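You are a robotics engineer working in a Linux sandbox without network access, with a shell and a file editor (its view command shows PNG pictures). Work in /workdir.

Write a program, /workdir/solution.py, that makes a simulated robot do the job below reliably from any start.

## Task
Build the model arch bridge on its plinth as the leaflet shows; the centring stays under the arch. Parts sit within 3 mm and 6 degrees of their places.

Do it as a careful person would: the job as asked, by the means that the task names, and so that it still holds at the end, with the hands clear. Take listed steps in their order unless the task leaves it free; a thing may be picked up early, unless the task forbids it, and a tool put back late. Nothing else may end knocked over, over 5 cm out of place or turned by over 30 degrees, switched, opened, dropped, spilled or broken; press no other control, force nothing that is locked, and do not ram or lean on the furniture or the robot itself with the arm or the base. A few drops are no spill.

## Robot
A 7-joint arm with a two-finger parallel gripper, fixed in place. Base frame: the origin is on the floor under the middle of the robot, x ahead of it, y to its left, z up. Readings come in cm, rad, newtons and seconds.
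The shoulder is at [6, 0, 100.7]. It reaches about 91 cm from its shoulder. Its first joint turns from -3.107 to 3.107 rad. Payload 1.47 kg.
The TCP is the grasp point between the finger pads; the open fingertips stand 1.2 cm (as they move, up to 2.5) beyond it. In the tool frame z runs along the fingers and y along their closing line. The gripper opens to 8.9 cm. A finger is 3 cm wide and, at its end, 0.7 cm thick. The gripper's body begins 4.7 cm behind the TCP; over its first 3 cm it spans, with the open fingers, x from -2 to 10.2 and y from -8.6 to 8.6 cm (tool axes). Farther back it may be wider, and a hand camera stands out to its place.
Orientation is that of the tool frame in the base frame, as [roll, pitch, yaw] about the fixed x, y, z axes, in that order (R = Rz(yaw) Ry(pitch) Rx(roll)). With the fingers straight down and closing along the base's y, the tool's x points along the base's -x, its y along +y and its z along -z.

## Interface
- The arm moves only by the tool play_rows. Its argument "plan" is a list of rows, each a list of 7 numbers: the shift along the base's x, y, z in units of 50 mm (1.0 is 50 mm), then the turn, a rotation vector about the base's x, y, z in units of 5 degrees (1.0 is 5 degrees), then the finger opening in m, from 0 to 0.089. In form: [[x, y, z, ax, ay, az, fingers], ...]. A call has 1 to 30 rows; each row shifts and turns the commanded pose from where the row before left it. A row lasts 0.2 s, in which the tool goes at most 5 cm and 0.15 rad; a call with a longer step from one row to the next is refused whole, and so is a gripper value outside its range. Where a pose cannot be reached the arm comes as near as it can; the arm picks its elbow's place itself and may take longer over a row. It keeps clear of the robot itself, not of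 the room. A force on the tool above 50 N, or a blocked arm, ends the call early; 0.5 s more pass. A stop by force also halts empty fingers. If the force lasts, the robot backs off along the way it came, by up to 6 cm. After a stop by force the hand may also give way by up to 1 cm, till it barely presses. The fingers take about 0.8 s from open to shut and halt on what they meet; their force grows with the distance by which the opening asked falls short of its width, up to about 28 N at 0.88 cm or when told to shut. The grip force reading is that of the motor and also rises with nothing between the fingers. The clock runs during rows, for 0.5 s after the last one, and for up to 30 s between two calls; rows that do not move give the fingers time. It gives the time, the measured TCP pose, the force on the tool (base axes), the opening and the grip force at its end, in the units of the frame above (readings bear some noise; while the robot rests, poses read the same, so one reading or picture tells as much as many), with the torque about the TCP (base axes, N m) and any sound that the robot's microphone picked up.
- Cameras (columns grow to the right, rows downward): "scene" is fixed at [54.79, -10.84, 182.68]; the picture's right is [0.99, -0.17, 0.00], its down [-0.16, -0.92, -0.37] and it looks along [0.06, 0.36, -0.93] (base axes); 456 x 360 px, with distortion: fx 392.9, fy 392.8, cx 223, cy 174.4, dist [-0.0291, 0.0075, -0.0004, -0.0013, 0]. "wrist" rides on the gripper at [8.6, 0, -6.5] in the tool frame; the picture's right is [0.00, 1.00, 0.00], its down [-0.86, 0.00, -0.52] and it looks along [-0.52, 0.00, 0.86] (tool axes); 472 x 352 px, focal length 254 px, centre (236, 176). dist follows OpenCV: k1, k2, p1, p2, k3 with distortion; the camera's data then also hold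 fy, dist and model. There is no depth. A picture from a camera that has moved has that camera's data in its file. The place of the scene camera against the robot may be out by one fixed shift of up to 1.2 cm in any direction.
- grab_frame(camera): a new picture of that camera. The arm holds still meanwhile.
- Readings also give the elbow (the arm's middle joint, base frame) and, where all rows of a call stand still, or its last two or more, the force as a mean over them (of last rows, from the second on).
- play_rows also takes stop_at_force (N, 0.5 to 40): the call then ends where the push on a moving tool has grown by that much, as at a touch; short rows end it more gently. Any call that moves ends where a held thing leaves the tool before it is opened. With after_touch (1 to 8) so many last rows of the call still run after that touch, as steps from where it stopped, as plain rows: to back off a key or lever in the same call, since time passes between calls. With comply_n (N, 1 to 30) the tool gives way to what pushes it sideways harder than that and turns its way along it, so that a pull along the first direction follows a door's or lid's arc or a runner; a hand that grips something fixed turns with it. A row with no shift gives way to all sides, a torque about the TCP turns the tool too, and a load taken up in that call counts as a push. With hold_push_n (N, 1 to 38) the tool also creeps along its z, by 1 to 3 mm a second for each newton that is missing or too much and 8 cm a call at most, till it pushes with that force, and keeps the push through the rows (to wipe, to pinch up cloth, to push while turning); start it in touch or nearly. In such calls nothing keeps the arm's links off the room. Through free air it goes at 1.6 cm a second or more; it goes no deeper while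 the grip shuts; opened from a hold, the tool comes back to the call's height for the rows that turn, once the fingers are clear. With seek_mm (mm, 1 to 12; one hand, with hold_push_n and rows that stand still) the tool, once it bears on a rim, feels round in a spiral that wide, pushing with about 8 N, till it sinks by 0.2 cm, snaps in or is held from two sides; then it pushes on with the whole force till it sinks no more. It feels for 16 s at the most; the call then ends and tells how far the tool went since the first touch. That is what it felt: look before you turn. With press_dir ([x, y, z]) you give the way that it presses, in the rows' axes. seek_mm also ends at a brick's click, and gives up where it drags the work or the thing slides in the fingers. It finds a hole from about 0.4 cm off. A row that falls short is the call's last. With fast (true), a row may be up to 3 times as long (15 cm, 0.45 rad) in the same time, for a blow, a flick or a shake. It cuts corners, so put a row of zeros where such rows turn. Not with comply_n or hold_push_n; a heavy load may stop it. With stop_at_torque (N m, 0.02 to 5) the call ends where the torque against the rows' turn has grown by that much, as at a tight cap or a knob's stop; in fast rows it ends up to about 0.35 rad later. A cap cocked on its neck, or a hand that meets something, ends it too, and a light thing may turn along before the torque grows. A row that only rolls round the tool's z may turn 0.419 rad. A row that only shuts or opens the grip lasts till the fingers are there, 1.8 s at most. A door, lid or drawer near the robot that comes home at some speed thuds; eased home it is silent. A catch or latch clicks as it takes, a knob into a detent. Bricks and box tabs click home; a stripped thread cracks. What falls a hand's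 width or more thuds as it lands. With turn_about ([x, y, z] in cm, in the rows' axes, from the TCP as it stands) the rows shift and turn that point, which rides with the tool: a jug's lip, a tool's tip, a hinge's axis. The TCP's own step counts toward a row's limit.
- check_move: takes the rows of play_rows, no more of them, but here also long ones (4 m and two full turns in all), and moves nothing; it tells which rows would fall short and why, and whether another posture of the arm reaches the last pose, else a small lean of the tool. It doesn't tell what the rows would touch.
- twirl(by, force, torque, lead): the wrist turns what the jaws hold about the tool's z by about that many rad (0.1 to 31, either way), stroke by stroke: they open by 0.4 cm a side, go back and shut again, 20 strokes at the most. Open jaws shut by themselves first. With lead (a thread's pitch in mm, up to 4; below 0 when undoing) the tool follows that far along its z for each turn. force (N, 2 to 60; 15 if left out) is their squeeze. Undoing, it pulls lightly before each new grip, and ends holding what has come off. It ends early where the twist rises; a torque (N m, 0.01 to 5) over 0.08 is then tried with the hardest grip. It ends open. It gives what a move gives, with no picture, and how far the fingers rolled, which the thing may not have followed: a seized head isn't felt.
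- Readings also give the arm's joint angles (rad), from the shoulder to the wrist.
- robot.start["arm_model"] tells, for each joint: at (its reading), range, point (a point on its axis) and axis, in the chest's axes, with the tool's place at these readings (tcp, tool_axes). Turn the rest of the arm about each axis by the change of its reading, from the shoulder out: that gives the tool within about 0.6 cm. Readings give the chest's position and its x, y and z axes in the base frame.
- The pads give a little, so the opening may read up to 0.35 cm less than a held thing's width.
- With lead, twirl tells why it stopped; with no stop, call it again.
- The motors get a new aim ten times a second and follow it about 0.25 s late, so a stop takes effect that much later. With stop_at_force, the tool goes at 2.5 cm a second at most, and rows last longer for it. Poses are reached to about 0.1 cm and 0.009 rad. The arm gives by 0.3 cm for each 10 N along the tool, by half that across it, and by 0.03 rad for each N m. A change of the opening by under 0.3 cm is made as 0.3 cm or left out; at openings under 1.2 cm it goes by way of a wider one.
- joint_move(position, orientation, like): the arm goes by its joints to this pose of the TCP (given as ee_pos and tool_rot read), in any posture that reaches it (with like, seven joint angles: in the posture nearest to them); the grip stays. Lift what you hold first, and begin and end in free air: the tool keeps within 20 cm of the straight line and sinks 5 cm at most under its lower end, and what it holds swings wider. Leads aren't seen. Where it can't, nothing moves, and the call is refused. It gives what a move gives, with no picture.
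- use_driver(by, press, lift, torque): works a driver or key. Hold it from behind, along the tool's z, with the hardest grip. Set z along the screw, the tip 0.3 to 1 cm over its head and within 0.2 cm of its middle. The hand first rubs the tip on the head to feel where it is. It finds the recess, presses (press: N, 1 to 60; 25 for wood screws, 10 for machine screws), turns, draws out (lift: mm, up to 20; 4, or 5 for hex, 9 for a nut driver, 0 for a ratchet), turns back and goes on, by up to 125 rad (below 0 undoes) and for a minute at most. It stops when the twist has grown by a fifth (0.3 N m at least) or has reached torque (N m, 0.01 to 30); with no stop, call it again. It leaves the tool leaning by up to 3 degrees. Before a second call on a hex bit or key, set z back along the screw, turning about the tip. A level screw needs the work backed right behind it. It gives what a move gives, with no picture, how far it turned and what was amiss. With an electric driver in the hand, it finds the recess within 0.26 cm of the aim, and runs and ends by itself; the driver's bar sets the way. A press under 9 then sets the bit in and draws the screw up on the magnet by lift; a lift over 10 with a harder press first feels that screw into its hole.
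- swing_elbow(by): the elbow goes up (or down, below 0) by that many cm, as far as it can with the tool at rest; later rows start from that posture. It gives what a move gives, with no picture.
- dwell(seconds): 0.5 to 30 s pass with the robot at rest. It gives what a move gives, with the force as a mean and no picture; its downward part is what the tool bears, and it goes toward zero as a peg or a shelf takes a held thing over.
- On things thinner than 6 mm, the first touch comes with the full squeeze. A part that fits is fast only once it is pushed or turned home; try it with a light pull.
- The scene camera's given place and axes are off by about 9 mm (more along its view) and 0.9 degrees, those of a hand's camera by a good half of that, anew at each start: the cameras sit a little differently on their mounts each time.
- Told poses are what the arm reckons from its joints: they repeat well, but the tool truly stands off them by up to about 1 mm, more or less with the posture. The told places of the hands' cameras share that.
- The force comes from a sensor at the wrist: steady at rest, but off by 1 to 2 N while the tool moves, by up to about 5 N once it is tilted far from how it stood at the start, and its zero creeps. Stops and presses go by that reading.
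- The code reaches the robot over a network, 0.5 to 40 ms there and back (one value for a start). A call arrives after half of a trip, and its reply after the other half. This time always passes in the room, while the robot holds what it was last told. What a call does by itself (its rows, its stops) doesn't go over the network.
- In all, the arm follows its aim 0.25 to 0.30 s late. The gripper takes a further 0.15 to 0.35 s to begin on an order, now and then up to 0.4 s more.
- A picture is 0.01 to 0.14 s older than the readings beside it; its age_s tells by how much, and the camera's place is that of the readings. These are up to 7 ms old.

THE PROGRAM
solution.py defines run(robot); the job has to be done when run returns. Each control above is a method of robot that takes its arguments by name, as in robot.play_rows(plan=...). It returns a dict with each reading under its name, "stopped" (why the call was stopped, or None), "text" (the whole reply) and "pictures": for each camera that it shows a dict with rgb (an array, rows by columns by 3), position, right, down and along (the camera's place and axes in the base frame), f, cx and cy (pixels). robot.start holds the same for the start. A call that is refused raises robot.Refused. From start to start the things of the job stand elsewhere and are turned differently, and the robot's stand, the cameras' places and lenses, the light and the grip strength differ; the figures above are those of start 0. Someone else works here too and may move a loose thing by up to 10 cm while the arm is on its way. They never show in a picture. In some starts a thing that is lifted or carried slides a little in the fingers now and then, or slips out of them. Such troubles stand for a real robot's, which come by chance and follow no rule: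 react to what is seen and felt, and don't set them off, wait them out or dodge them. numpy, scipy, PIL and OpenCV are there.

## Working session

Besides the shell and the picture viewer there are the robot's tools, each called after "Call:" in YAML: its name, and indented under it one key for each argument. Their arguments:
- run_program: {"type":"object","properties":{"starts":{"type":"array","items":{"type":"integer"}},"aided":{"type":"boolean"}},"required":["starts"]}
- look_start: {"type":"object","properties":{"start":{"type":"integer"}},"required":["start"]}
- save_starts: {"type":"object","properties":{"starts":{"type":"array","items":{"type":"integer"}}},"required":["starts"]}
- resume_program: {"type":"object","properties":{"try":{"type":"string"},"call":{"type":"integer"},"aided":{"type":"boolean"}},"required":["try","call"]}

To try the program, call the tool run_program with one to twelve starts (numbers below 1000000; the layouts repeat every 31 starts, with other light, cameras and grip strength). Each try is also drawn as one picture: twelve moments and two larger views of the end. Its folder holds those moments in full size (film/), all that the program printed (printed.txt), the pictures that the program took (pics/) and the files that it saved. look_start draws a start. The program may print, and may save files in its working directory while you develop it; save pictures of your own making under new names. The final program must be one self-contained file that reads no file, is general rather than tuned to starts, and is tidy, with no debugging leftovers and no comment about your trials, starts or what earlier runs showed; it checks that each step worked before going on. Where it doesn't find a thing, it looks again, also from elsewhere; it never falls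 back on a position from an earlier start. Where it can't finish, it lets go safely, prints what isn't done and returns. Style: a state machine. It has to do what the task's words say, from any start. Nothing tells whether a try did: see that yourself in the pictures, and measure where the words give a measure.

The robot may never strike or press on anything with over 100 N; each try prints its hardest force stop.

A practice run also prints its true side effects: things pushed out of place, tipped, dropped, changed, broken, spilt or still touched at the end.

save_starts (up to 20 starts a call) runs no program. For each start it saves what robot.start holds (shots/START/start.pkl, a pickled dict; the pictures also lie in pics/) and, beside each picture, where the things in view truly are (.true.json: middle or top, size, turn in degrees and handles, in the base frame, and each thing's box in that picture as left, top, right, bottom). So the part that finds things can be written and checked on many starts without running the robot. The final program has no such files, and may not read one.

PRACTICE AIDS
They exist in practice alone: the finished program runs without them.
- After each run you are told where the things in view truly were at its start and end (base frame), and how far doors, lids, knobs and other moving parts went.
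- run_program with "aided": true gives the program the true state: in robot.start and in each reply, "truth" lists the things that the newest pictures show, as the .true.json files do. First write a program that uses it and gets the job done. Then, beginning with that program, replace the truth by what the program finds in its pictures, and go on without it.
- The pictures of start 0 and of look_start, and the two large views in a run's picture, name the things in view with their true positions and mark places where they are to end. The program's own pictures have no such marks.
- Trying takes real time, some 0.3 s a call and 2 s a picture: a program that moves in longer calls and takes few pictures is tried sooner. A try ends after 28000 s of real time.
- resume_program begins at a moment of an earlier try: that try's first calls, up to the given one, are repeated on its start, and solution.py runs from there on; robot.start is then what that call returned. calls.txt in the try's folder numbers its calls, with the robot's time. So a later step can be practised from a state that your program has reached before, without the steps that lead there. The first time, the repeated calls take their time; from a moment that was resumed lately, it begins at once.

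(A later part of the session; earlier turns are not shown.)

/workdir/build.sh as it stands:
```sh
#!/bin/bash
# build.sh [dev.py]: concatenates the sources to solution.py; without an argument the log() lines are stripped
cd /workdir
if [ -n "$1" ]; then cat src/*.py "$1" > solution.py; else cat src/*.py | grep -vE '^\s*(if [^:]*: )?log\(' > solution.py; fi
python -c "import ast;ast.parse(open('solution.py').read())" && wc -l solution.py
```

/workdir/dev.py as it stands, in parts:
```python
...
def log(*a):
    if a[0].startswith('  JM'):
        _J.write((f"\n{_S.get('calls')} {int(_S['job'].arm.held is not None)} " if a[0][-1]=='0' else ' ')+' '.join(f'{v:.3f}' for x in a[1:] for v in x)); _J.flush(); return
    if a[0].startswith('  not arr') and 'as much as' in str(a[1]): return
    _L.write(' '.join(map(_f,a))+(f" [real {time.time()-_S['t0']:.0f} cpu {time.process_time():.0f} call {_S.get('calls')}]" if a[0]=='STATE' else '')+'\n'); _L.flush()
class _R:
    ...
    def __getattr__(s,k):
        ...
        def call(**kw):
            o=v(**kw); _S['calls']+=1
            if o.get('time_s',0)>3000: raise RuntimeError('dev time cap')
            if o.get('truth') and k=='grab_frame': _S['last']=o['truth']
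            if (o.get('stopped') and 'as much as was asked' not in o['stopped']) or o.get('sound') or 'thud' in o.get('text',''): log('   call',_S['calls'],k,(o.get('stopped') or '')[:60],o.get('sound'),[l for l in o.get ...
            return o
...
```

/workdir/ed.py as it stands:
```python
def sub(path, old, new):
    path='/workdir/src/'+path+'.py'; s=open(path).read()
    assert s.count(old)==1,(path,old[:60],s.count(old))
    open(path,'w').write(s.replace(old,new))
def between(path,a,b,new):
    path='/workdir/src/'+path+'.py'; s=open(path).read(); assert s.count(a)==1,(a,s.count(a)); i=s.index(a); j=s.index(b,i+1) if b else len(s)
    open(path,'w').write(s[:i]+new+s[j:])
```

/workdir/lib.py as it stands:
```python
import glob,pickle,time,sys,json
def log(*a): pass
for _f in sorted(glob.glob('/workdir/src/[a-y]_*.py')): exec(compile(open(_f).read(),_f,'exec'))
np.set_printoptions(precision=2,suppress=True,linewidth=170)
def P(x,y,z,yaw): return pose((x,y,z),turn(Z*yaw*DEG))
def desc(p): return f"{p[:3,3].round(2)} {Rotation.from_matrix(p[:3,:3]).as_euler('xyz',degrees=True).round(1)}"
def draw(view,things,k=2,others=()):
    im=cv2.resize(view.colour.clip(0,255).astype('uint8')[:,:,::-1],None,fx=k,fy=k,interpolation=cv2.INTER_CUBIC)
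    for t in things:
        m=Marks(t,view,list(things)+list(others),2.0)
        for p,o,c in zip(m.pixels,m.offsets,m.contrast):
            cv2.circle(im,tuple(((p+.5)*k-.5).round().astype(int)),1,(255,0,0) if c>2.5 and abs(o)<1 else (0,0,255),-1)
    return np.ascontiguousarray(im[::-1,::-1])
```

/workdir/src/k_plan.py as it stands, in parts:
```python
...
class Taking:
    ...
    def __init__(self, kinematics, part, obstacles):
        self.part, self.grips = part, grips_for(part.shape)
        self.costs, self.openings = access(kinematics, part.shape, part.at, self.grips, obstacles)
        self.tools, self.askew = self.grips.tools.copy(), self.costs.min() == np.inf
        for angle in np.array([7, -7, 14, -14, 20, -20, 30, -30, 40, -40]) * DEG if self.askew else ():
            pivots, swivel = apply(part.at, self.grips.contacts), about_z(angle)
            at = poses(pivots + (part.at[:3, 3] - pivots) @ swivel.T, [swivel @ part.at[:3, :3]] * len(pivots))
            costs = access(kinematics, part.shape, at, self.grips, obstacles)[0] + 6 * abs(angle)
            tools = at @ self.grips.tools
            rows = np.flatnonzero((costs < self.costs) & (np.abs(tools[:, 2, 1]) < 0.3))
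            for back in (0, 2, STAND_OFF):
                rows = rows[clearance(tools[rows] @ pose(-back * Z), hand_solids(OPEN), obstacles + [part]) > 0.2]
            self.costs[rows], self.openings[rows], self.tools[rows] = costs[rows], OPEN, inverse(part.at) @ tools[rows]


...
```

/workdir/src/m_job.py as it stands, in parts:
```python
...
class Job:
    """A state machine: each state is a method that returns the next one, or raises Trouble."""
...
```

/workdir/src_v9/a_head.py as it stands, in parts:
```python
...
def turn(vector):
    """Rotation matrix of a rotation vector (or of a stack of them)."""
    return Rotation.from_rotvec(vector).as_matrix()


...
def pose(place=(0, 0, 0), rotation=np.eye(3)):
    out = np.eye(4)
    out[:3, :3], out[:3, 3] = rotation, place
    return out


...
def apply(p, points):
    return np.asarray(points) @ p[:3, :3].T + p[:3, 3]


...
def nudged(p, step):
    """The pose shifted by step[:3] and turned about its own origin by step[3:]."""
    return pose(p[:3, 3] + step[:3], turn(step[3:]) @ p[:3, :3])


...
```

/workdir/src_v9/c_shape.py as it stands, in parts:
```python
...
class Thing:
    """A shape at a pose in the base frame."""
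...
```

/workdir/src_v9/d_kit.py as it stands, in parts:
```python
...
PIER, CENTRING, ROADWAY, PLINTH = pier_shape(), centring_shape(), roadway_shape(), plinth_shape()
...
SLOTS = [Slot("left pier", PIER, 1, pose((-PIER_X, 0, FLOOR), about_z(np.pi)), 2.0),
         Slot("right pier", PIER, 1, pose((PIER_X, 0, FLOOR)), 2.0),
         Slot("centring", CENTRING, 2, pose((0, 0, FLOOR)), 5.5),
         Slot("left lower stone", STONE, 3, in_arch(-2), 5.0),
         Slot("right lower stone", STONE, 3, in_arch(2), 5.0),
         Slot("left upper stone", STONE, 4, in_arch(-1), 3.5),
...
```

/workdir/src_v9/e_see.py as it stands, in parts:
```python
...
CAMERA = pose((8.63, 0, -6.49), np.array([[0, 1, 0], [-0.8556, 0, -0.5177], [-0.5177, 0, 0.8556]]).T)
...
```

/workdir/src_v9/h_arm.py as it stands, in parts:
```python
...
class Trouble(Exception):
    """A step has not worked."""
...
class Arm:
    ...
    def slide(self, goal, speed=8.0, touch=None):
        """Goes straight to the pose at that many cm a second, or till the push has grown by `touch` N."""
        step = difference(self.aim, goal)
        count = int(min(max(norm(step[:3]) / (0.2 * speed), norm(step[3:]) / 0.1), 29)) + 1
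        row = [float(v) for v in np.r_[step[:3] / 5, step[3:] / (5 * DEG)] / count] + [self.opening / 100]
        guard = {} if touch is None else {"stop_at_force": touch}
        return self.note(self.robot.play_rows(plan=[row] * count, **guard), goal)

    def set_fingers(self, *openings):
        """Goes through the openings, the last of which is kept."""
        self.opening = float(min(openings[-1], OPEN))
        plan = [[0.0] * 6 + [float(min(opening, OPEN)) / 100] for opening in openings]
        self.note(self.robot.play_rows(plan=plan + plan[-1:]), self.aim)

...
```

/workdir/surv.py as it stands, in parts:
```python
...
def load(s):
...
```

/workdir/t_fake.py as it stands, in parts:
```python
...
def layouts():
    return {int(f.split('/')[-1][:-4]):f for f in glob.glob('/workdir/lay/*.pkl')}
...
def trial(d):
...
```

Call:
resume_program:
  try: "029_start600054"
  call: 797
  aided: true

```text
start 600054: the program ran to its end; ended at 1353 s after 209 calls; force stops 0; side effects: none; picture: runs/031_start600054/film.png
truly, at the start (base frame, cm): bridge pier middle [44.9, 55.5, 86.8], turned -150.0 degrees; bridge pier middle [84.8, 18.2, 86.8], turned 128.0 degrees; arch centring middle [37.8, 50.6, 84.7], turned -42.0 degrees; arch stone middle [30.3, 49.2, 82.9], turned 133.0 degrees; arch stone middle [33.9, 36.8, 82.9], turned 27.0 degrees; arch stone middle [74.0, 15.4, 82.9], turned -62.0 degrees; arch stone middle [65.0, 6.4, 82.9], turned -61.0 degrees; keystone middle [80.0, 11.5, 83.1], turned 70.0 degrees; roadway middle [48.4, 26.5, 82.4], turned -44.0 degrees; model board middle [55.5, 33.6, 80.7], turned -45.0 degrees; bridge plinth middle [57.6, 35.7, 82.3], turned -45.0 degrees
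truly, at the end (base frame, cm): bridge pier middle [64.7, 28.6, 88.0], turned -45.0 degrees; bridge pier middle [50.5, 42.8, 88.0], turned 135.0 degrees; arch centring middle [57.6, 35.7, 85.9], turned 135.0 degrees; arch stone middle [53.0, 40.3, 87.5], turned -45.0 degrees; arch stone middle [60.2, 33.3, 89.7], turned 135.0 degrees; arch stone middle [55.1, 38.3, 89.7], turned 135.0 degrees; arch stone middle [62.1, 31.1, 87.5], turned 135.0 degrees; keystone middle [57.7, 35.8, 90.6], turned 135.0 degrees; roadway middle [57.5, 35.7, 93.4], turned 135.0 degrees; bridge plinth middle [57.6, 35.7, 82.3], turned -45.0 degrees; model board middle [55.5, 33.6, 80.7], turned -45.0 degrees; bridge leaflet middle [73.2, 51.2, 93.3], turned -45.0 degrees
truly, parts that move: label printer print key slides from 0 (shut) to 3 (open) mm: -0 at the start, -0 to -0 on the way, -0 at the end
approach: a part is no longer where it was
The bridge stands.
```

```bash
cd /workdir; grep -vE "steady|refit|plinth|picture" runs/031_start600054/log.txt | cut -c1-230 | head -90
```

```text
STATE locate 1024.100 [real 1565 cpu 2 call 0]
STATE choose 1024.100 [real 1565 cpu 2 call 0]
table ['roadway'] [[12.58]]
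best spot 47.785 40.000 84 104
best spot 37.159 27.597 84 1394
MOVE roadway mid[-0.33 -9.77  0.95] rpy[-179.4    0.1  179.6] -> roadway mid[24.   -8.    0.95] rpy[180.   0.  90.] kind 36 open 5.4 | z[ 0.   -0.01 -1.  ] x[ 1. -0.  0.] tcp[-0.3 -9.8  2.7] | z[ 0.  0. -1.] x[-0. -1.  0.] tcp[24.
STATE approach 1024.100 [real 1588 cpu 25 call 0]
  route 2 0 1.500
  part roadway mid[-0.33 -9.69  0.96] rpy[179.9  -0.  179.6] err[ 0.15 -0.02  0.13] 0.993
  part roadway mid[-0.31 -9.7   0.94] rpy[179.9  -0.1 179.6] err[ 0.15 -0.03  0.12] 0.993
STATE take 1068.700 [real 1650 cpu 26 call 19]
  width 4.390 27.900 [-0.5 -0.8  0.5]
  held [0.99] [ 0.     0.003 -0.095 -0.    -0.002 -0.002]
STATE put_aside 1072.600 [real 1660 cpu 26 call 23]
  access [3.059] [6.19]
  carry 1.677 0.000 0.000
  route 5 4 1.500
  gap -0.022
STATE release 1084.800 [real 1690 cpu 26 call 31]
STATE inspect 1088.800 [real 1697 cpu 26 call 33]
  route 1 0 1.500
  route 1 0 1.500
misses left pier[-1.  -0.2  0.2]0.2 right pier[0.8 0.3 0. ]0.4 centring[-0.5  0.2  0.1]0.1 left lower stone[-0.5 -0.1  0.1]0.3 right lower stone[ 0.1 -0.2 -0. ]0.5 left upper stone[-0.8  0.5  0.1]0.1 right upper stone[0.6 1.4 0. ]
STATE choose 1096.400 [real 1711 cpu 27 call 42]
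table ['roadway'] [[10.93]]
best spot 46.330 40.000 84 162
best spot 25.693 3.046 84 1464
MOVE roadway mid[24.06 -8.03  0.9 ] rpy[179.7  -0.2  90.1] err[ 0.03 -0.23  0.11] -> roadway mid[24.   -8.    0.95] rpy[-0.  0. 90.] err[ 0.01 -0.16  0.16] kind 345 open 6.2 | z[-0.  1.  0.] x[ 0.  0. -1.] tcp[ 24.1 -21.4   0.8] |
STATE approach 1096.400 [real 1733 cpu 49 call 42]
  route 3 0 1.500
TROUBLE a part is no longer where it was
STATE recover 1130.300 [real 1777 cpu 50 call 54]
STATE inspect 1141.500 [real 1789 cpu 50 call 56]
  route 1 0 1.500
  route 1 0 1.500
  route 1 0 1.500
  route 1 0 1.500
  route 1 0 1.500
rivals roadway 367 [0.86]
rivals roadway 25 [0.86, 0.86]
found roadway mid[24.07 -7.99  0.89] rpy[178.8  -0.1  90.1] err[ 0.07 -0.21  0.11]
misses left pier[-1.  -0.2  0.2]0.2 right pier[ 0.2  0.7 -0.2]0.1 centring[-0.5  0.2  0.1]0.1 left lower stone[-0.5 -0.1  0.1]0.3 right lower stone[ 0.1  0.1 -0. ]0.5 left upper stone[-0.8  0.5  0.1]0.1 right upper stone[0.6 1.4 0
STATE choose 1180.600 [real 1844 cpu 58 call 95]
table ['roadway'] [[11.1]]
best spot 46.560 40.000 84 160
best spot 25.741 3.046 84 1460
MOVE roadway mid[24.07 -7.99  0.89] rpy[178.8  -0.1  90.1] err[ 0.07 -0.21  0.11] -> roadway mid[24.   -8.    0.95] rpy[-0.  0. 90.] err[ 0.01 -0.16  0.16] kind 309 open 6.2 | z[-0.  1.  0.] x[-0. -0.  1.] tcp[ 24.1 -21.3   0.9] |
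STATE approach 1180.600 [real 1869 cpu 83 call 95]
  route 2 0 1.500
  part roadway mid[24.05 -7.86  0.81] rpy[179.7   0.2  90.1] err[ 0.14 -0.1   0.02] 0.786
  part roadway mid[24.06 -7.91  0.84] rpy[179.7  -0.1  90.2] err[ 0.12 -0.14  0.05] 0.903
STATE take 1229.800 [real 1929 cpu 83 call 110]
  width 4.390 27.800 [ 0.2 -0.2 -0.2]
  held [0.92] [-0.067  0.    -0.126  0.001 -0.     0.009]
STATE put_aside 1234.200 [real 1941 cpu 84 call 114]
  access [10.319] [6.19]
  carry 2.521 0.500 0.500
  route 3 4 1.500
  gap -0.111
STATE release 1253.100 [real 1993 cpu 84 call 129]
STATE inspect 1257.400 [real 1999 cpu 84 call 131]
  route 2 0 1.500
  route 1 0 1.500
misses left pier[-1.  -0.2  0.2]0.2 right pier[ 0.4  0.6 -0.3]0.2 centring[-0.5  0.2  0.1]0.1 left lower stone[-0.5 -0.1  0.1]0.3 right lower stone[ 0.1  0.1 -0. ]0.5 left upper stone[-0.8  0.5  0.1]0.1 right upper stone[0.6 1.4 0
STATE choose 1270.100 [real 2014 cpu 85 call 144]
table ['roadway'] [[3.34]]
MOVE roadway mid[24.13 -8.03  0.91] rpy[ 0.9 -0.2 89.7] err[ 0.08 -0.18  0.12] -> roadway kind 54 open 6.2 | z[-0.02  0.   -1.  ] x[0. 1. 0.] tcp[24.2 -4.4  2.7] | z[-0. -0. -1.] x[ 1. -0. -0.] tcp[ 3.6 -0.1 13.7]
STATE approach 1270.100 [real 2020 cpu 91 call 144]
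  route 1 0 1.500
  part roadway mid[24.05 -7.84  0.97] rpy[ 1.6  0.1 89.7] err[0.16 0.01 0.19] 0.733
  part roadway mid[24.07 -7.9   0.92] rpy[ 0.6  0.  89.7] err[ 0.13 -0.04  0.13] 0.872
STATE take 1295.500 [real 2056 cpu 92 call 158]
  width 4.390 28.000 [-0.3 -0.4  0.1]
  held [0.81, 0.81, 0.81, 0.59, 0.8, 0.76, 0.78, 0.76, 0.55, 0.36, 0.27, 0.4, 0.81, 0.59, 0.59, 0.59, 0.59, 0.54, 0.56] [ 0.116  0.047 -0.111 -0.014 -0.007 -0.003]
STATE line_up 1299.500 [real 2066 cpu 93 call 162]
  access [1.437] [6.19]
  carry 1.806 0.000 0.000
  route 3 4 1.500
  held [0.79, 0.79, 0.79, 0.43, 0.76, 0.72, 0.76, 0.73, 0.39, 0.4, 0.24, 0.35, 0.79, 0.42, 0.44, 0.52, 0.46, 0.57, 0.57] [-0.052 -0.015 -0.02  -0.002 -0.002  0.001]
  held [0.76, 0.76, 0.76, 0.44, 0.77, 0.73, 0.75, 0.73, 0.6, 0.44, 0.27, 0.34, 0.76, 0.65, 0.43, 0.46, 0.48, 0.56, 0.55] [ 0.049  0.006 -0.002 -0.004 -0.     0.   ]
  hover miss [-0.025  0.016  0.102  0.007  0.     0.005] [-0.027  0.026 -0.068 -0.004 -0.003 -0.004]
STATE lower 1317.500 [real 2103 cpu 95 call 175]
  gap -0.055 [0.355 0.07  1.099] [0.03 0.03 0.01]
STATE release 1324.100 [real 2122 cpu 95 call 178]
STATE inspect 1328.200 [real 2129 cpu 95 call 180]
  route 1 0 1.500
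  route 1 0 1.500
misses left pier[-1.  -0.2  0.2]0.2 right pier[ 0.4  0.6 -0.3]0.2 centring[-0.5  0.2  0.1]0.1 left lower stone[-0.5 -0.1  0.1]0.3 right lower stone[ 0.1  0.1 -0. ]0.5 left upper stone[-0.8  0.5  0.1]0.1 right upper stone[0.6 1.4 0
STATE choose 1337.000 [real 2141 cpu 96 call 190]
STATE check 1337.000 [real 2141 cpu 96 call 190]
```

View /workdir/runs/031_start600054/film.png

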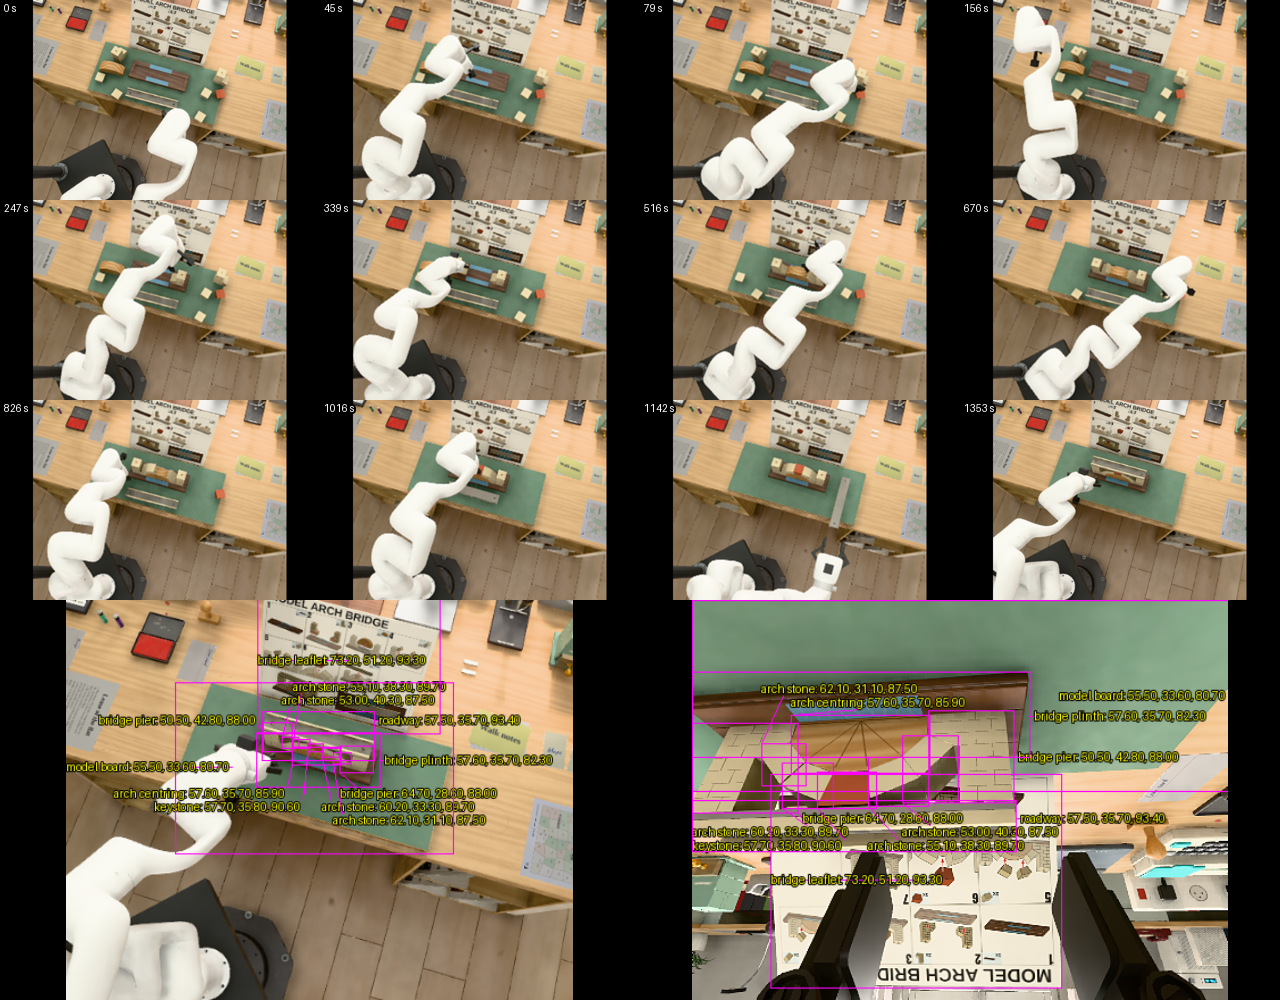

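```bash
cd /workdir && grep -n -B12 "TROUBLE a part" runs/031_start600054/log.txt | grep -E "picture|refit" | cut -c1-120; N=$(grep -B12 "TROUBLE a part" runs/031_start600054/log.txt | grep -oE "picture #[0-9]+" | tail -1 | tr -dc 0-9); python rec.py 031_start600054 $N $((N+6)) >/dev/null
```

```text
35-  refit roadway 0.810 [ 0.015 -0.062 -0.049 -0.001 -0.007  0.001]
44-picture #5 call54 cam[ 24.5 -38.1  -7.5]
45-  refit pier 0.547 [-0.01   0.012 -0.011 -0.004 -0.003  0.   ]
46-  refit roadway 0.461 [ 0.081  0.131 -0.1    0.     0.008  0.   ]
```

View /workdir/v/rec.png

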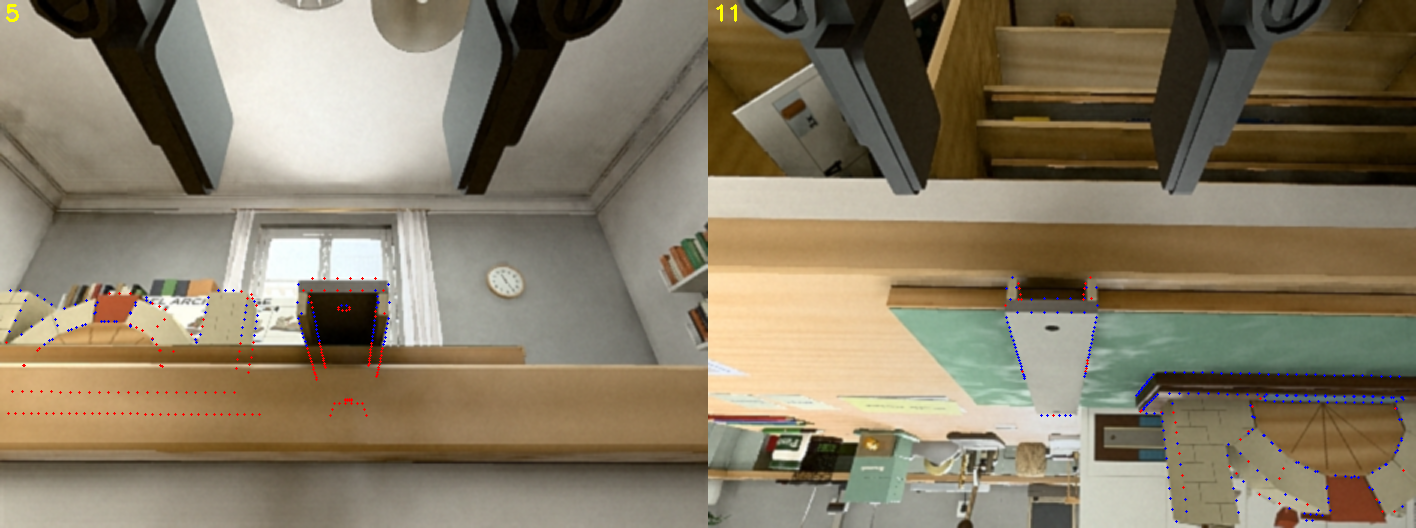

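```bash
cd /workdir && python - <<'E'
from ed import *
sub('k_plan','''        self.tools, self.askew = self.grips.tools.copy(), self.costs.min() == np.inf
''','''        from_below = (part.at @ self.grips.tools @ CAMERA)[:, 2, 3] < apply(part.at, part.shape.corners)[:, 2].min()
        self.costs[from_below] = np.inf
        self.tools, self.askew = self.grips.tools.copy(), self.costs.min() == np.inf
''')
E
cat > t_flip.py <<'E'
# t_flip.py <layouts...>: the fake with the bridge built and the roadway upside down in front of it
import lib,t_fake
from lib import *
for L in [int(a) for a in sys.argv[1:] if a[0]!='-']:
    d0=pickle.load(open(f'lay/{L}.pkl','rb')); site=d0['site']
    built=[(s.shape.name,site@s.ways[0]) for s in SLOTS[:-1]]
    print('layout',L,flush=True); Job.check=lambda self:None; lib.MOST_MOVES=6; lib.MOST_TROUBLES=4
    t_fake.trial(dict(d0,parts=built+[('roadway',site@pose((0,-10,1.9),turn(np.pi*X)))]))
E
(timeout 560 python t_flip.py 0 2 3 4 5 8 > f1.txt 2>&1 &) ; timeout 560 python t_flip.py 15 16 18 23 25 30 > f2.txt 2>&1; sleep 15; cut -c1-250 f1.txt f2.txt
```

```text
layout 0
   c1.6+0.0+0.0   c2.5+0.5+0.0   c1.6+0.0+0.0The bridge stands.
   y/z -10/10 -8/11 -11/15
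   moves 3 troubles 0 time 296 legs 10 | adway[0, -10, 1]>[23, -8, 1][-0.  0. -1.] k0 t0/0 ; adway[23, -8, 1]>[24, -8, 1][-0. -0.  1.] k309 t89/89
layout 2
   c1.6+0.0+0.0   c2.5+0.5+0.0   c1.6+0.0+0.0The bridge stands.
   y/z -10/15 -8/10 -10/16
   moves 3 troubles 0 time 275 legs 11 | adway[0, -10, 1]>[25, -8, 1][-0.  0. -1.] k36 t0/0 ; adway[25, -8, 1]>[24, -8, 1][-0.  0.  1.] k309 t89/89
layout 3
   c1.6+0.0+0.0   lesser route ('  route', 4, 4, 0.7) 1
   c2.5+0.5+0.5   c1.6+0.0+0.0   FAKE posture jump [ 0.37 -0.02  0.14  2.04  0.01  1.12 -1.84] [-0.62  0.    1.14  2.01 -0.    1.13 -1.83]
The bridge stands.
   y/z -10/17 -11/8 -12/15
   moves 3 troubles 0 time 311 legs 9 | adway[0, -10, 1]>[25, -8, 1][ 0.  0. -1.] k36 t0/0 ; adway[25, -8, 1]>[24, -8, 1][0. 0. 1.] k309 t90/90
layout 4
   c1.6+0.0+0.0   lesser route ('  route', 3, 4, 0.7) 1
   c2.5+0.0+0.0put_aside: no free way for the arm
   c2.5+0.0+0.0   lesser route ('  route', 6, 0, 0.5) 2
   c1.6+0.0+0.0The bridge stands.
   y/z -10/14 -18/19 -10/18
   moves 3 troubles 1 time 282 legs 13 | adway[0, -10, 1]>[24, -8, 1][ 0.  0. -1.] k36 t0/0 ; adway[24, -8, 1]>[24, -8, 1][0. 0. 1.] k309 t89/89
layout 5
   c1.6+0.0+0.0   lesser route ('  route', 3, 4, 0.7) 1
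   c2.5+0.5+0.5   c1.6+0.0+0.0The bridge stands.
   y/z -10/18 -8/10 -10/16
   moves 3 troubles 0 time 289 legs 8 | adway[0, -10, 1]>[25, -8, 1][ 0.  0. -1.] k36 t0/0 ; adway[25, -8, 1]>[25, -8, 1][0. 0. 1.] k309 t89/89
layout 8
   c1.6+0.0+0.0   lesser route ('  route', 4, 4, 0.7) 1
   c2.5+0.5+0.5   lesser route ('  route', 4, 0, 0.5) 2
   c1.6+0.0+0.0The bridge stands.
   y/z -10/14 -25/33 -9/16
   moves 3 troubles 0 time 298 legs 9 | adway[0, -10, 1]>[25, -8, 1][-0.  0. -1.] k0 t0/0 ; adway[25, -8, 1]>[24, -8, 1][-0. -0.  1.] k309 t90/90
layout 15
   c1.6+0.0+0.0   lesser route ('  route', 3, 4, 0.7) 1
   c2.5+0.0+0.0put_aside: no free way for the arm
   c2.5+0.0+0.0   lesser route ('  route', 3, 4, 0.7) 2
   c1.6+0.0+0.0The bridge stands.
   y/z -10/7 -13/31 -12/16
   moves 3 troubles 1 time 325 legs 9 | adway[0, -10, 1]>[24, -8, 1][-0.  0. -1.] k0 t0/0 ; adway[24, -8, 1]>[24, -8, 1][-0.  0.  1.] k309 t89/89
layout 16
   c1.6+0.0+0.0   c2.5+0.0+0.0   c1.6+0.0+0.0The bridge stands.
   y/z -10/14 -8/7 -10/16
   moves 3 troubles 0 time 305 legs 10 | adway[0, -10, 1]>[24, -8, 1][ 0.  0. -1.] k0 t0/0 ; adway[24, -8, 1]>[24, -8, 1][ 0. -0.  1.] k309 t89/89
layout 18
   c1.6+0.0+0.0   c2.5+0.0+0.0   lesser route ('  route', 5, 0, 0.5) 2
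   c1.6+0.0+0.0The bridge stands.
   y/z -10/18 -18/23 -12/27
   moves 3 troubles 0 time 316 legs 14 | adway[0, -10, 1]>[24, -8, 1][-0.  0. -1.] k36 t0/0 ; adway[24, -8, 1]>[24, -8, 1][-0. -0.  1.] k309 t89/89
layout 23
   c1.6+0.0+0.0   c2.5+0.0+0.0   lesser route ('  route', 3, 0, 0.7) 2
   c1.6+0.0+0.0The bridge stands.
   y/z -10/14 -11/7 -10/14
   moves 3 troubles 0 time 314 legs 9 | adway[0, -10, 1]>[24, -8, 1][ 0.  0. -1.] k0 t0/0 ; adway[24, -8, 1]>[24, -8, 1][0. 0. 1.] k309 t89/89
layout 25
   c1.6+0.0+0.0   lesser route ('  route', 3, 4, 0.7) 1
   c2.5+0.0+0.0   c1.6+0.0+0.0The bridge stands.
   y/z -13/15 -8/7 -10/16
   moves 3 troubles 0 time 293 legs 7 | adway[0, -10, 1]>[24, -8, 1][ 0.  0. -1.] k36 t0/0 ; adway[24, -8, 1]>[24, -8, 1][ 0. -0.  1.] k309 t89/89
layout 30
   c1.6+0.0+0.0   lesser route ('  route', 2, 4, 0.7) 1
   c2.5+0.0+0.0put_aside: no free way for the arm
   c2.5+0.0+0.5   lesser route ('  route', 5, 0, 0.5) 2
   c1.6+0.0+0.0The bridge stands.
   y/z -14/7 -29/19 -10/16
   moves 3 troubles 1 time 295 legs 11 | adway[0, -10, 1]>[24, -8, 1][ 0.  0. -1.] k0 t0/0 ; adway[24, -8, 1]>[24, -8, 1][ 0. -0.  1.] k309 t89/89
```

```bash
cd /workdir && cp -r src src_v10 && cat > exp10.py <<'E'

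# ---- experiment: the roadway is dropped three times on its way across to the bridge
import random
_E=dict(n=0); _rnd=random.SystemRandom(); _lower=Job.lower
def _lo(job):
    arm=job.arm
    if arm.held.shape is ROADWAY and _E['n']<3:
        _E['n']+=1; ax=job.bench.plinth.at[:3,:3]
        arm.slide(nudged(arm.aim,np.r_[ax@(_rnd.uniform(-1,1),_rnd.uniform(-7.5,-1.8),0.3),0,0,_rnd.uniform(-.05,.05)]),speed=4)
        log('EMULATED DROP',_E['n'],Thing(ROADWAY,arm.aim@arm.held.at))
        o=arm.opening; arm.set_fingers(arm.width+1); arm.set_fingers(o); raise Trouble('emulated drop')
    return _lower(job)
_lo.__name__='lower'; Job.lower=_lo
E
sed 's/>3000: raise/>3600: raise/' dev.py | cat - exp10.py > exp10b.py && ./build.sh exp10b.py
```

```text
2198 solution.py
```

Call:
run_program:
  starts: [600060,600061,600062,600063,600064,600065]
  aided: true

```text
start 600060: the program ran to its end; ended at 1275 s after 1044 calls; force stops 0; side effects: none; picture: runs/032_start600060/film.png
truly, at the start (base frame, cm): bridge pier middle [51.3, 50.5, 86.8], turned -168.0 degrees; bridge pier middle [85.5, 14.4, 86.8], turned 170.0 degrees; arch centring middle [44.9, 43.5, 84.7], turned -42.0 degrees; arch stone middle [37.3, 39.6, 82.9], turned -33.0 degrees; arch stone middle [41.4, 34.3, 82.9], turned -48.0 degrees; arch stone middle [75.0, 4.5, 82.9], turned -117.0 degrees; arch stone middle [76.4, -4.3, 82.9], turned 104.0 degrees; keystone middle [90.1, -0.1, 81.8], turned -55.0 degrees; roadway middle [55.5, 19.4, 82.4], turned -44.0 degrees; loan card middle [48.1, 69.3, 80.1], turned -135.0 degrees
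truly, at the end (base frame, cm): bridge pier middle [71.8, 21.6, 88.0], turned -45.0 degrees; bridge pier middle [57.7, 35.8, 88.0], turned 135.0 degrees; arch centring middle [64.8, 28.7, 85.9], turned -45.0 degrees; arch stone middle [37.3, 39.6, 82.9], turned -33.0 degrees; arch stone middle [60.2, 33.3, 87.5], turned -45.0 degrees; arch stone middle [75.0, 4.5, 82.9], turned -117.0 degrees; arch stone middle [76.4, -4.3, 82.9], turned 104.0 degrees; keystone middle [90.1, -0.1, 81.8], turned -55.0 degrees; roadway middle [55.5, 19.4, 82.4], turned -44.0 degrees; bridge plinth middle [64.7, 28.7, 82.3], turned -45.0 degrees; model board middle [62.6, 26.5, 80.7], turned -45.0 degrees; bridge leaflet middle [80.2, 44.2, 93.3], turned -45.0 degrees
truly, parts that move: label printer print key slides from 0 (shut) to 3 (open) mm: -0 at the start, -0 to -0 on the way, -0 at the end
approach: a part is no longer where it was
Not found: roadway
Not done: right lower stone, left upper stone, right upper stone, keystone, roadway

start 600061: the program ran to its end; ended at 1206 s after 890 calls; force stops 0; side effects: none; picture: runs/032_start600061/film.png
truly, at the start (base frame, cm): bridge pier middle [43.3, 36.4, 86.8], turned 48.0 degrees; bridge pier middle [87.3, 6.2, 85.3], turned -53.0 degrees; arch centring middle [37.8, 29.3, 84.7], turned -42.0 degrees; arch stone middle [30.3, 23.1, 82.9], turned 13.0 degrees; arch stone middle [35.3, 16.3, 82.9], turned 134.0 degrees; arch stone middle [69.2, -1.9, 82.9], turned -44.0 degrees; arch stone middle [82.5, -12.9, 81.8], turned -50.0 degrees; keystone middle [69.1, -18.5, 83.1], turned -132.0 degrees; roadway middle [48.4, 5.3, 82.4], turned -44.0 degrees; loan card middle [41.0, 55.2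, 80.1], turned -135.0 degrees; ink pad middle [34.6, 67.2, 80.8], turned -45.0 degrees; rechargeable battery middle [26.9, 76.4, 82.4], turned 135.0 degrees; lease middle [1.4, 62.2, 80.0], its own corners [[-1.7, 80.2, 80.0], [-16.5, 65.3, 80.0], [4.5, 44.3, 80.0], [19.3, 59.1, 80.0]], 100% lying open; rubber stamp middle [50.2, 65.8, 83.9], turned 135.0 degrees
truly, at the end (base frame, cm): bridge pier middle [50.7, 21.8, 88.0], turned 134.0 degrees; bridge pier middle [64.8, 7.4, 88.0], turned -45.0 degrees; arch centring middle [57.8, 14.6, 85.9], turned -45.0 degrees; arch stone middle [60.3, 12.1, 89.6], turned -46.0 degrees; arch stone middle [62.3, 10.0, 87.5], turned -46.0 degrees; arch stone middle [55.3, 17.2, 89.7], turned -46.0 degrees; arch stone middle [53.2, 19.2, 87.5], turned 134.0 degrees; keystone middle [57.8, 14.7, 90.6], turned -45.0 degrees; roadway middle [35.1, 25.2, 82.4], turned -120.0 degrees; model board middle [55.5, 12.4, 80.7], turned -45.0 degrees; bridge plinth middle [57.8, 14.6, 82.3], turned -45.0 degrees
truly, parts that move: label printer print key slides from 0 (shut) to 3 (open) mm: -0 at the start, -0 to -0 on the way, -0 at the end
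line_up: the arm was stopped (the held thing left the tool; the commanded pose is now the measured one)
lower: emulated drop
lower: emulated drop
approach: the arm refused a move (it found no way there; nothing moved)
recover: the hand can't be drawn clear
recover: the hand can't be drawn clear
recover: the hand can't be drawn clear
recover: the hand can't be drawn clear
recover: the hand can't be drawn clear
recover: the hand can't be drawn clear
recover: the hand can't be drawn clear
recover: the hand can't be drawn clear
recover: the hand can't be drawn clear
recover: the hand can't be drawn clear
recover: the hand can't be drawn clear
recover: the hand can't be drawn clear
recover: the hand can't be drawn clear
recover: the hand can't be drawn clear
recover: the hand can't be drawn clear
recover: the hand can't be drawn clear
recover: the hand can't be drawn clear
give_up: the hand can't be drawn clear
Not done: roadway

start 600062: the program ran to its end; ended at 2524 s after 1829 calls; force stops 0; side effects: roadway was dropped, not set down; picture: runs/032_start600062/film.png
truly, at the start (base frame, cm): bridge pier middle [35.1, 53.7, 86.8], turned -130.0 degrees; bridge pier middle [80.7, 25.4, 82.2], turned -7.0 degrees; arch centring middle [27.2, 47.0, 84.7], turned -42.0 degrees; arch stone middle [19.8, 40.9, 82.9], turned 60.0 degrees; arch stone middle [23.6, 33.9, 82.9], turned 65.0 degrees; arch stone middle [56.4, 13.2, 82.9], turned 26.0 degrees; arch stone middle [63.9, 3.3, 82.9], turned -102.0 degrees; keystone middle [67.9, 14.3, 83.1], turned 156.0 degrees; roadway middle [37.8, 23.0, 82.4], turned -44.0 degrees; bridge plinth middle [47.0, 32.2, 82.3], turned -45.0 degrees; model board middle [44.9, 30.1, 80.7], turned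 -45.0 degrees; bridge leaflet middle [62.6, 47.7, 93.3], turned -45.0 degrees
truly, at the end (base frame, cm): bridge pier middle [39.9, 39.4, 88.0], turned 135.0 degrees; bridge pier middle [65.0, 29.3, 84.8], turned -132.0 degrees; arch centring middle [63.5, 17.6, 88.0], turned 62.0 degrees; arch stone middle [46.5, 32.7, 84.1], turned -45.0 degrees; arch stone middle [60.0, 14.0, 83.3], turned 45.0 degrees; arch stone middle [66.4, 12.1, 83.3], turned -52.0 degrees; arch stone middle [43.2, 35.3, 85.7], turned 135.0 degrees; keystone middle [29.3, 45.5, 83.1], turned 75.0 degrees; roadway middle [42.6, 28.0, 83.3], turned 134.0 degrees; bridge plinth middle [47.0, 32.2, 82.3], turned -45.0 degrees; model board middle [44.9, 30.1, 80.7], turned -45.0 degrees; bridge leaflet middle [62.6, 47.8, 93.3], turned -45.0 degrees; loan card middle [30.4, 72.8, 80.1], turned -135.0 degrees
truly, parts that move: eyelet press lever turns from 0 (shut) to 48 (open) degrees: -0 at the start, -0 to -0 on the way, -0 at the end; label printer print key slides from 0 (shut) to 3 (open) mm: -0 at the start, -0 to -0 on the way, -0 at the end; label printer z key slides from 0 (shut) to 3 (open) mm: -0 at the start, -0 to -0 on the way, -0 at the end
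approach: a part is no longer where it was
lower: emulated drop
put_aside: no free way for the arm
lower: emulated drop
take: the fingers haven't closed properly on the roadway
lower: emulated drop
put_aside: the arch stone can't be let down
put_aside: the arch stone can't be let down
put_aside: the arch stone can't be let down
put_aside: the arch stone can't be let down
put_aside: the arch stone can't be let down
put_aside: the arch stone can't be let down
put_aside: the arch stone can't be let down
put_aside: the arch stone can't be let down
put_aside: the arch stone can't be let down
put_aside: the arch stone can't be let down
put_aside: the arch stone can't be let down
put_aside: the arch stone can't be let down
put_aside: the arch stone can't be let down
put_aside: the arch stone can't be let down
approach: a part is no longer where it was
Not done: right pier, centring, left lower stone, right lower stone, left upper stone, right upper stone, keystone, roadway

start 600063: the program ran to its end; ended at 1886 s after 1450 calls; force stops 0; side effects: bridge plinth was pushed out of place; picture: runs/032_start600063/film.png
truly, at the start (base frame, cm): bridge pier middle [32.0, 59.3, 86.8], turned -51.0 degrees; bridge pier middle [73.0, 14.4, 86.8], turned 178.0 degrees; arch centring middle [24.5, 51.7, 84.7], turned -44.0 degrees; arch stone middle [17.7, 43.8, 82.9], turned -51.0 degrees; arch stone middle [25.3, 36.9, 82.9], turned -73.0 degrees; arch stone middle [54.9, 9.5, 82.9], turned -173.0 degrees; arch stone middle [60.2, -1.3, 82.9], turned 147.0 degrees; keystone middle [68.0, 3.1, 82.5], turned -136.0 degrees; roadway middle [37.8, 23.0, 82.4], turned -44.0 degrees
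truly, at the end (base frame, cm): bridge pier middle [40.0, 42.5, 88.0], turned 153.0 degrees; bridge pier middle [57.9, 33.2, 88.0], turned -27.0 degrees; arch centring middle [48.9, 38.0, 85.9], turned -27.0 degrees; arch stone middle [54.9, 35.4, 87.5], turned -27.0 degrees; arch stone middle [43.2, 40.9, 87.5], turned 153.0 degrees; arch stone middle [52.3, 36.8, 89.6], turned 152.0 degrees; arch stone middle [46.0, 39.9, 89.7], turned 153.0 degrees; keystone middle [49.1, 38.3, 90.6], turned 153.0 degrees; roadway middle [29.3, 45.5, 82.4], turned -105.0 degrees; bridge plinth middle [49.0, 37.9, 82.3], turned -27.0 degrees; model board middle [44.9, 30.1, 80.7], turned -45.0 degrees; bridge leaflet middle [63.1, 49.3, 93.3], turned -42.0 degrees; staple strip middle [95.5, 33.2, 80.3], turned 135.0 degrees; booklet middle [92.6, 13.4, 80.3], turned -52.0 degrees; booklet middle [92.6, 13.4, 80.1], turned -41.0 degrees
truly, parts that move: label printer print key slides from 0 (shut) to 3 (open) mm: -0 at the start, -0 to -0 on the way, -0 at the end
lower: emulated drop
lower: emulated drop
put_aside: no free way for the arm
Not found: centring, keystone, arch stone
Not done: centring, right lower stone, left upper stone, right upper stone, keystone, roadway

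start 600064: the program ran to its end; ended at 1928 s after 1529 calls; force stops 0; side effects: none; picture: runs/032_start600064/film.png
truly, at the start (base frame, cm): bridge pier middle [46.4, 51.6, 86.8], turned -112.0 degrees; bridge pier middle [90.9, 11.0, 86.8], turned -97.0 degrees; arch centring middle [41.4, 40.0, 84.7], turned -42.0 degrees; arch stone middle [31.8, 36.8, 82.9], turned -51.0 degrees; arch stone middle [39.5, 28.8, 82.9], turned 25.0 degrees; arch stone middle [71.9, -4.3, 82.9], turned -46.0 degrees; arch stone middle [74.3, 6.7, 82.9], turned -144.0 degrees; keystone middle [78.8, -0.6, 83.1], turned -106.0 degrees; roadway middle [52.0, 15.9, 82.4], turned -44.0 degrees; model board middle [59.0, 23.0, 80.7], turned -45.0 degrees
truly, at the end (base frame, cm): bridge pier middle [54.2, 32.3, 88.0], turned 135.0 degrees; bridge pier middle [68.3, 18.1, 88.0], turned -45.0 degrees; arch centring middle [61.2, 25.3, 85.9], turned -45.0 degrees; arch stone middle [63.8, 22.7, 89.6], turned -45.0 degrees; arch stone middle [65.8, 20.6, 87.5], turned -45.0 degrees; arch stone middle [58.8, 27.8, 89.7], turned 135.0 degrees; arch stone middle [56.7, 29.9, 87.5], turned -45.0 degrees; keystone middle [61.3, 25.2, 90.6], turned -45.0 degrees; roadway middle [57.3, 21.7, 83.3], turned -45.0 degrees; bridge plinth middle [61.2, 25.2, 82.3], turned -45.0 degrees; model board middle [59.0, 23.0, 80.7], turned -45.0 degrees; bridge leaflet middle [76.7, 40.6, 93.3], turned -45.0 degrees
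truly, parts that move: label printer print key slides from 0 (shut) to 3 (open) mm: -0 at the start, -0 to -0 on the way, -0 at the end; label printer z key slides from 0 (shut) to 3 (open) mm: -0 at the start, -0 to -0 on the way, -0 at the end; label printer r key slides from 0 (shut) to 3 (open) mm: -0 at the start, -0 to -0 on the way, -0 at the end; label printer q key slides from 0 (shut) to 3 (open) mm: -0 at the start, -0 to -0 on the way, -0 at the end; label printer y key slides from 0 (shut) to 3 (open) mm: -0 at the start, -0 to -0 on the way, -0 at the end
line_up: the arm was stopped (the held thing left the tool; the commanded pose is now the measured one)
line_up: the arm was stopped (the held thing left the tool; the commanded pose is now the measured one)
lower: emulated drop
approach: a part is no longer where it was
Not found: roadway, pier, keystone, arch stone
Not done: left pier, right pier, centring, left lower stone, right lower stone, left upper stone, right upper stone, keystone, roadway

start 600065: the program ran to its end; ended at 2066 s after 1586 calls; force stops 0; side effects: none; picture: runs/032_start600065/film.png
truly, at the start (base frame, cm): bridge pier middle [53.8, 44.9, 86.8], turned 134.0 degrees; bridge pier middle [95.8, 12.6, 85.3], turned 161.0 degrees; arch centring middle [41.4, 40.0, 84.7], turned -42.0 degrees; arch stone middle [30.5, 36.8, 82.9], turned 114.0 degrees; arch stone middle [44.2, 45.9, 82.9], turned 140.0 degrees; arch stone middle [80.3, -2.3, 82.9], turned -32.0 degrees; arch stone middle [74.5, -11.6, 82.4], turned -129.0 degrees; keystone middle [69.9, 4.4, 83.1], turned -49.0 degrees; roadway middle [52.0, 15.9, 82.4], turned -44.0 degrees
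truly, at the end (base frame, cm): bridge pier middle [68.3, 18.0, 88.0], turned -45.0 degrees; bridge pier middle [54.2, 32.3, 88.0], turned 135.0 degrees; arch centring middle [61.2, 25.2, 85.9], turned -45.0 degrees; arch stone middle [56.7, 29.8, 87.5], turned -45.0 degrees; arch stone middle [58.7, 27.7, 89.7], turned 135.0 degrees; arch stone middle [63.8, 22.7, 89.6], turned -46.0 degrees; arch stone middle [65.9, 20.6, 87.6], turned 134.0 degrees; keystone middle [61.3, 25.2, 90.6], turned -45.0 degrees; roadway middle [55.9, 20.0, 82.4], turned 134.0 degrees; model board middle [59.0, 23.0, 80.7], turned -45.0 degrees; bridge plinth middle [61.2, 25.2, 82.3], turned -45.0 degrees; bridge leaflet middle [76.7, 40.6, 93.3], turned -45.0 degrees
lower: emulated drop
lower: emulated drop
lower: emulated drop
choose: no part can be reached
choose: no part can be reached
choose: no part can be reached
choose: no part can be reached
choose: no part can be reached
Not done: roadway
```

```bash
cd /workdir
grep -nE "^(STATE|TROUBLE|found|MOVE|rivals)|refit roadway" runs/032_start600060/log.txt | tail -62 | cut -c1-150
```

```text
188:rivals roadway 1002 [0.7]
189:rivals roadway 11 [0.71, 0.7]
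190:found roadway mid[ 29.36 -19.32  12.38] rpy[ 74.6 -86.   15.2] err[ 16.44 -25.16  11.5 ]
191:STATE choose 452.600 [real 683 cpu 73 call 397]
193:MOVE pier mid[-24.93   6.06   5.33] rpy[   0.     0.1 -123.4] err[-0.02 -0.01 -0.01] -> right pier kind 18 open 6.2 | z[ 0.  0. -1.] x[0.6 0.8 0. 
194:STATE approach 452.600 [real 693 cpu 84 call 397]
203:STATE take 497.800 [real 748 cpu 84 call 411]
207:STATE line_up 501.900 [real 754 cpu 84 call 415]
218:STATE lower 521.600 [real 796 cpu 85 call 433]
226:STATE release 537.200 [real 826 cpu 85 call 443]
227:STATE inspect 541.300 [real 830 cpu 85 call 445]
239:STATE choose 563.600 [real 858 cpu 86 call 467]
241:MOVE pier mid[24.87  4.55  5.37] rpy[   0.    -0.  -145.2] err[ 0.06 -0.07  0.05] -> left pier kind 21 open 6.2 | z[ 0.41  0.29 -0.87] x[0.7 0.5 0
242:STATE approach 563.600 [real 863 cpu 91 call 467]
253:STATE take 582.800 [real 888 cpu 91 call 477]
257:STATE line_up 586.700 [real 897 cpu 91 call 481]
268:STATE lower 602.900 [real 931 cpu 92 call 495]
276:STATE release 618.900 [real 972 cpu 92 call 505]
277:STATE inspect 623.200 [real 978 cpu 92 call 507]
291:STATE choose 631.800 [real 992 cpu 93 call 517]
293:MOVE centring mid[-24.55  -3.48   3.21] rpy[   0.5   -0.3 -177. ] err[-0.07 -0.06 -0.01] -> centring kind 18 open 6.2 | z[-0.   -0.01 -1.  ] x[ 1.
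294:STATE approach 631.800 [real 998 cpu 99 call 517]
306:STATE take 652.200 [real 1022 cpu 100 call 527]
310:STATE line_up 656.100 [real 1030 cpu 100 call 531]
321:STATE lower 666.800 [real 1053 cpu 100 call 542]
324:STATE line_up 675.000 [real 1072 cpu 101 call 547]
335:STATE lower 682.200 [real 1088 cpu 101 call 555]
342:STATE release 698.000 [real 1130 cpu 101 call 564]
343:STATE inspect 702.100 [real 1136 cpu 101 call 566]
356:STATE choose 710.600 [real 1151 cpu 102 call 576]
358:MOVE arch stone mid[-20.55 -12.52   1.38] rpy[-1.   0.6 -3.1] err[-0.11 -0.09 -0.03] -> left lower stone kind 57 open 6.2 | z[-0.51  0.01 -0.86] x
359:STATE approach 710.600 [real 1163 cpu 113 call 576]
369:STATE take 738.000 [real 1202 cpu 114 call 588]
373:STATE line_up 742.100 [real 1210 cpu 114 call 592]
381:STATE lower 749.700 [real 1227 cpu 115 call 600]
383:STATE release 758.500 [real 1247 cpu 115 call 603]
384:STATE inspect 762.600 [real 1253 cpu 115 call 605]
398:STATE choose 770.100 [real 1263 cpu 116 call 614]
402:MOVE roadway mid[ 29.36 -19.32  12.38] rpy[ 74.6 -86.   15.2] err[ 16.44 -25.16  11.5 ] -> roadway mid[-18.75  -9.81   0.95] rpy[  0.   0. 120.] e
403:STATE approach 770.100 [real 1300 cpu 150 call 614]
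406:  refit roadway 0.152 [ 0.364 -0.296  0.105 -0.026 -0.042  0.004]
408:TROUBLE a part is no longer where it was
409:STATE recover 816.700 [real 1362 cpu 150 call 629]
410:STATE inspect 817.900 [real 1364 cpu 150 call 630]
432:rivals roadway 218 []
433:rivals roadway 218 []
435:STATE survey 864.600 [real 1444 cpu 159 call 677]
478:rivals roadway 925 []
479:rivals roadway 925 []
480:rivals roadway 925 []
523:rivals roadway 873 []
524:rivals roadway 873 [0.65]
525:rivals roadway 12 []
526:found arch stone mid[-6.48  0.07  6.02] rpy[  0.  -48.4  -0.7] err[-0.04 -0.06 -0.01]
527:rivals roadway 873 []
570:rivals roadway 975 []
571:rivals roadway 975 []
572:rivals roadway 975 []
615:rivals roadway 832 []
616:rivals roadway 832 []
617:rivals roadway 832 []
618:STATE give_up 1274.700 [real 2077 cpu 206 call 1044]
```

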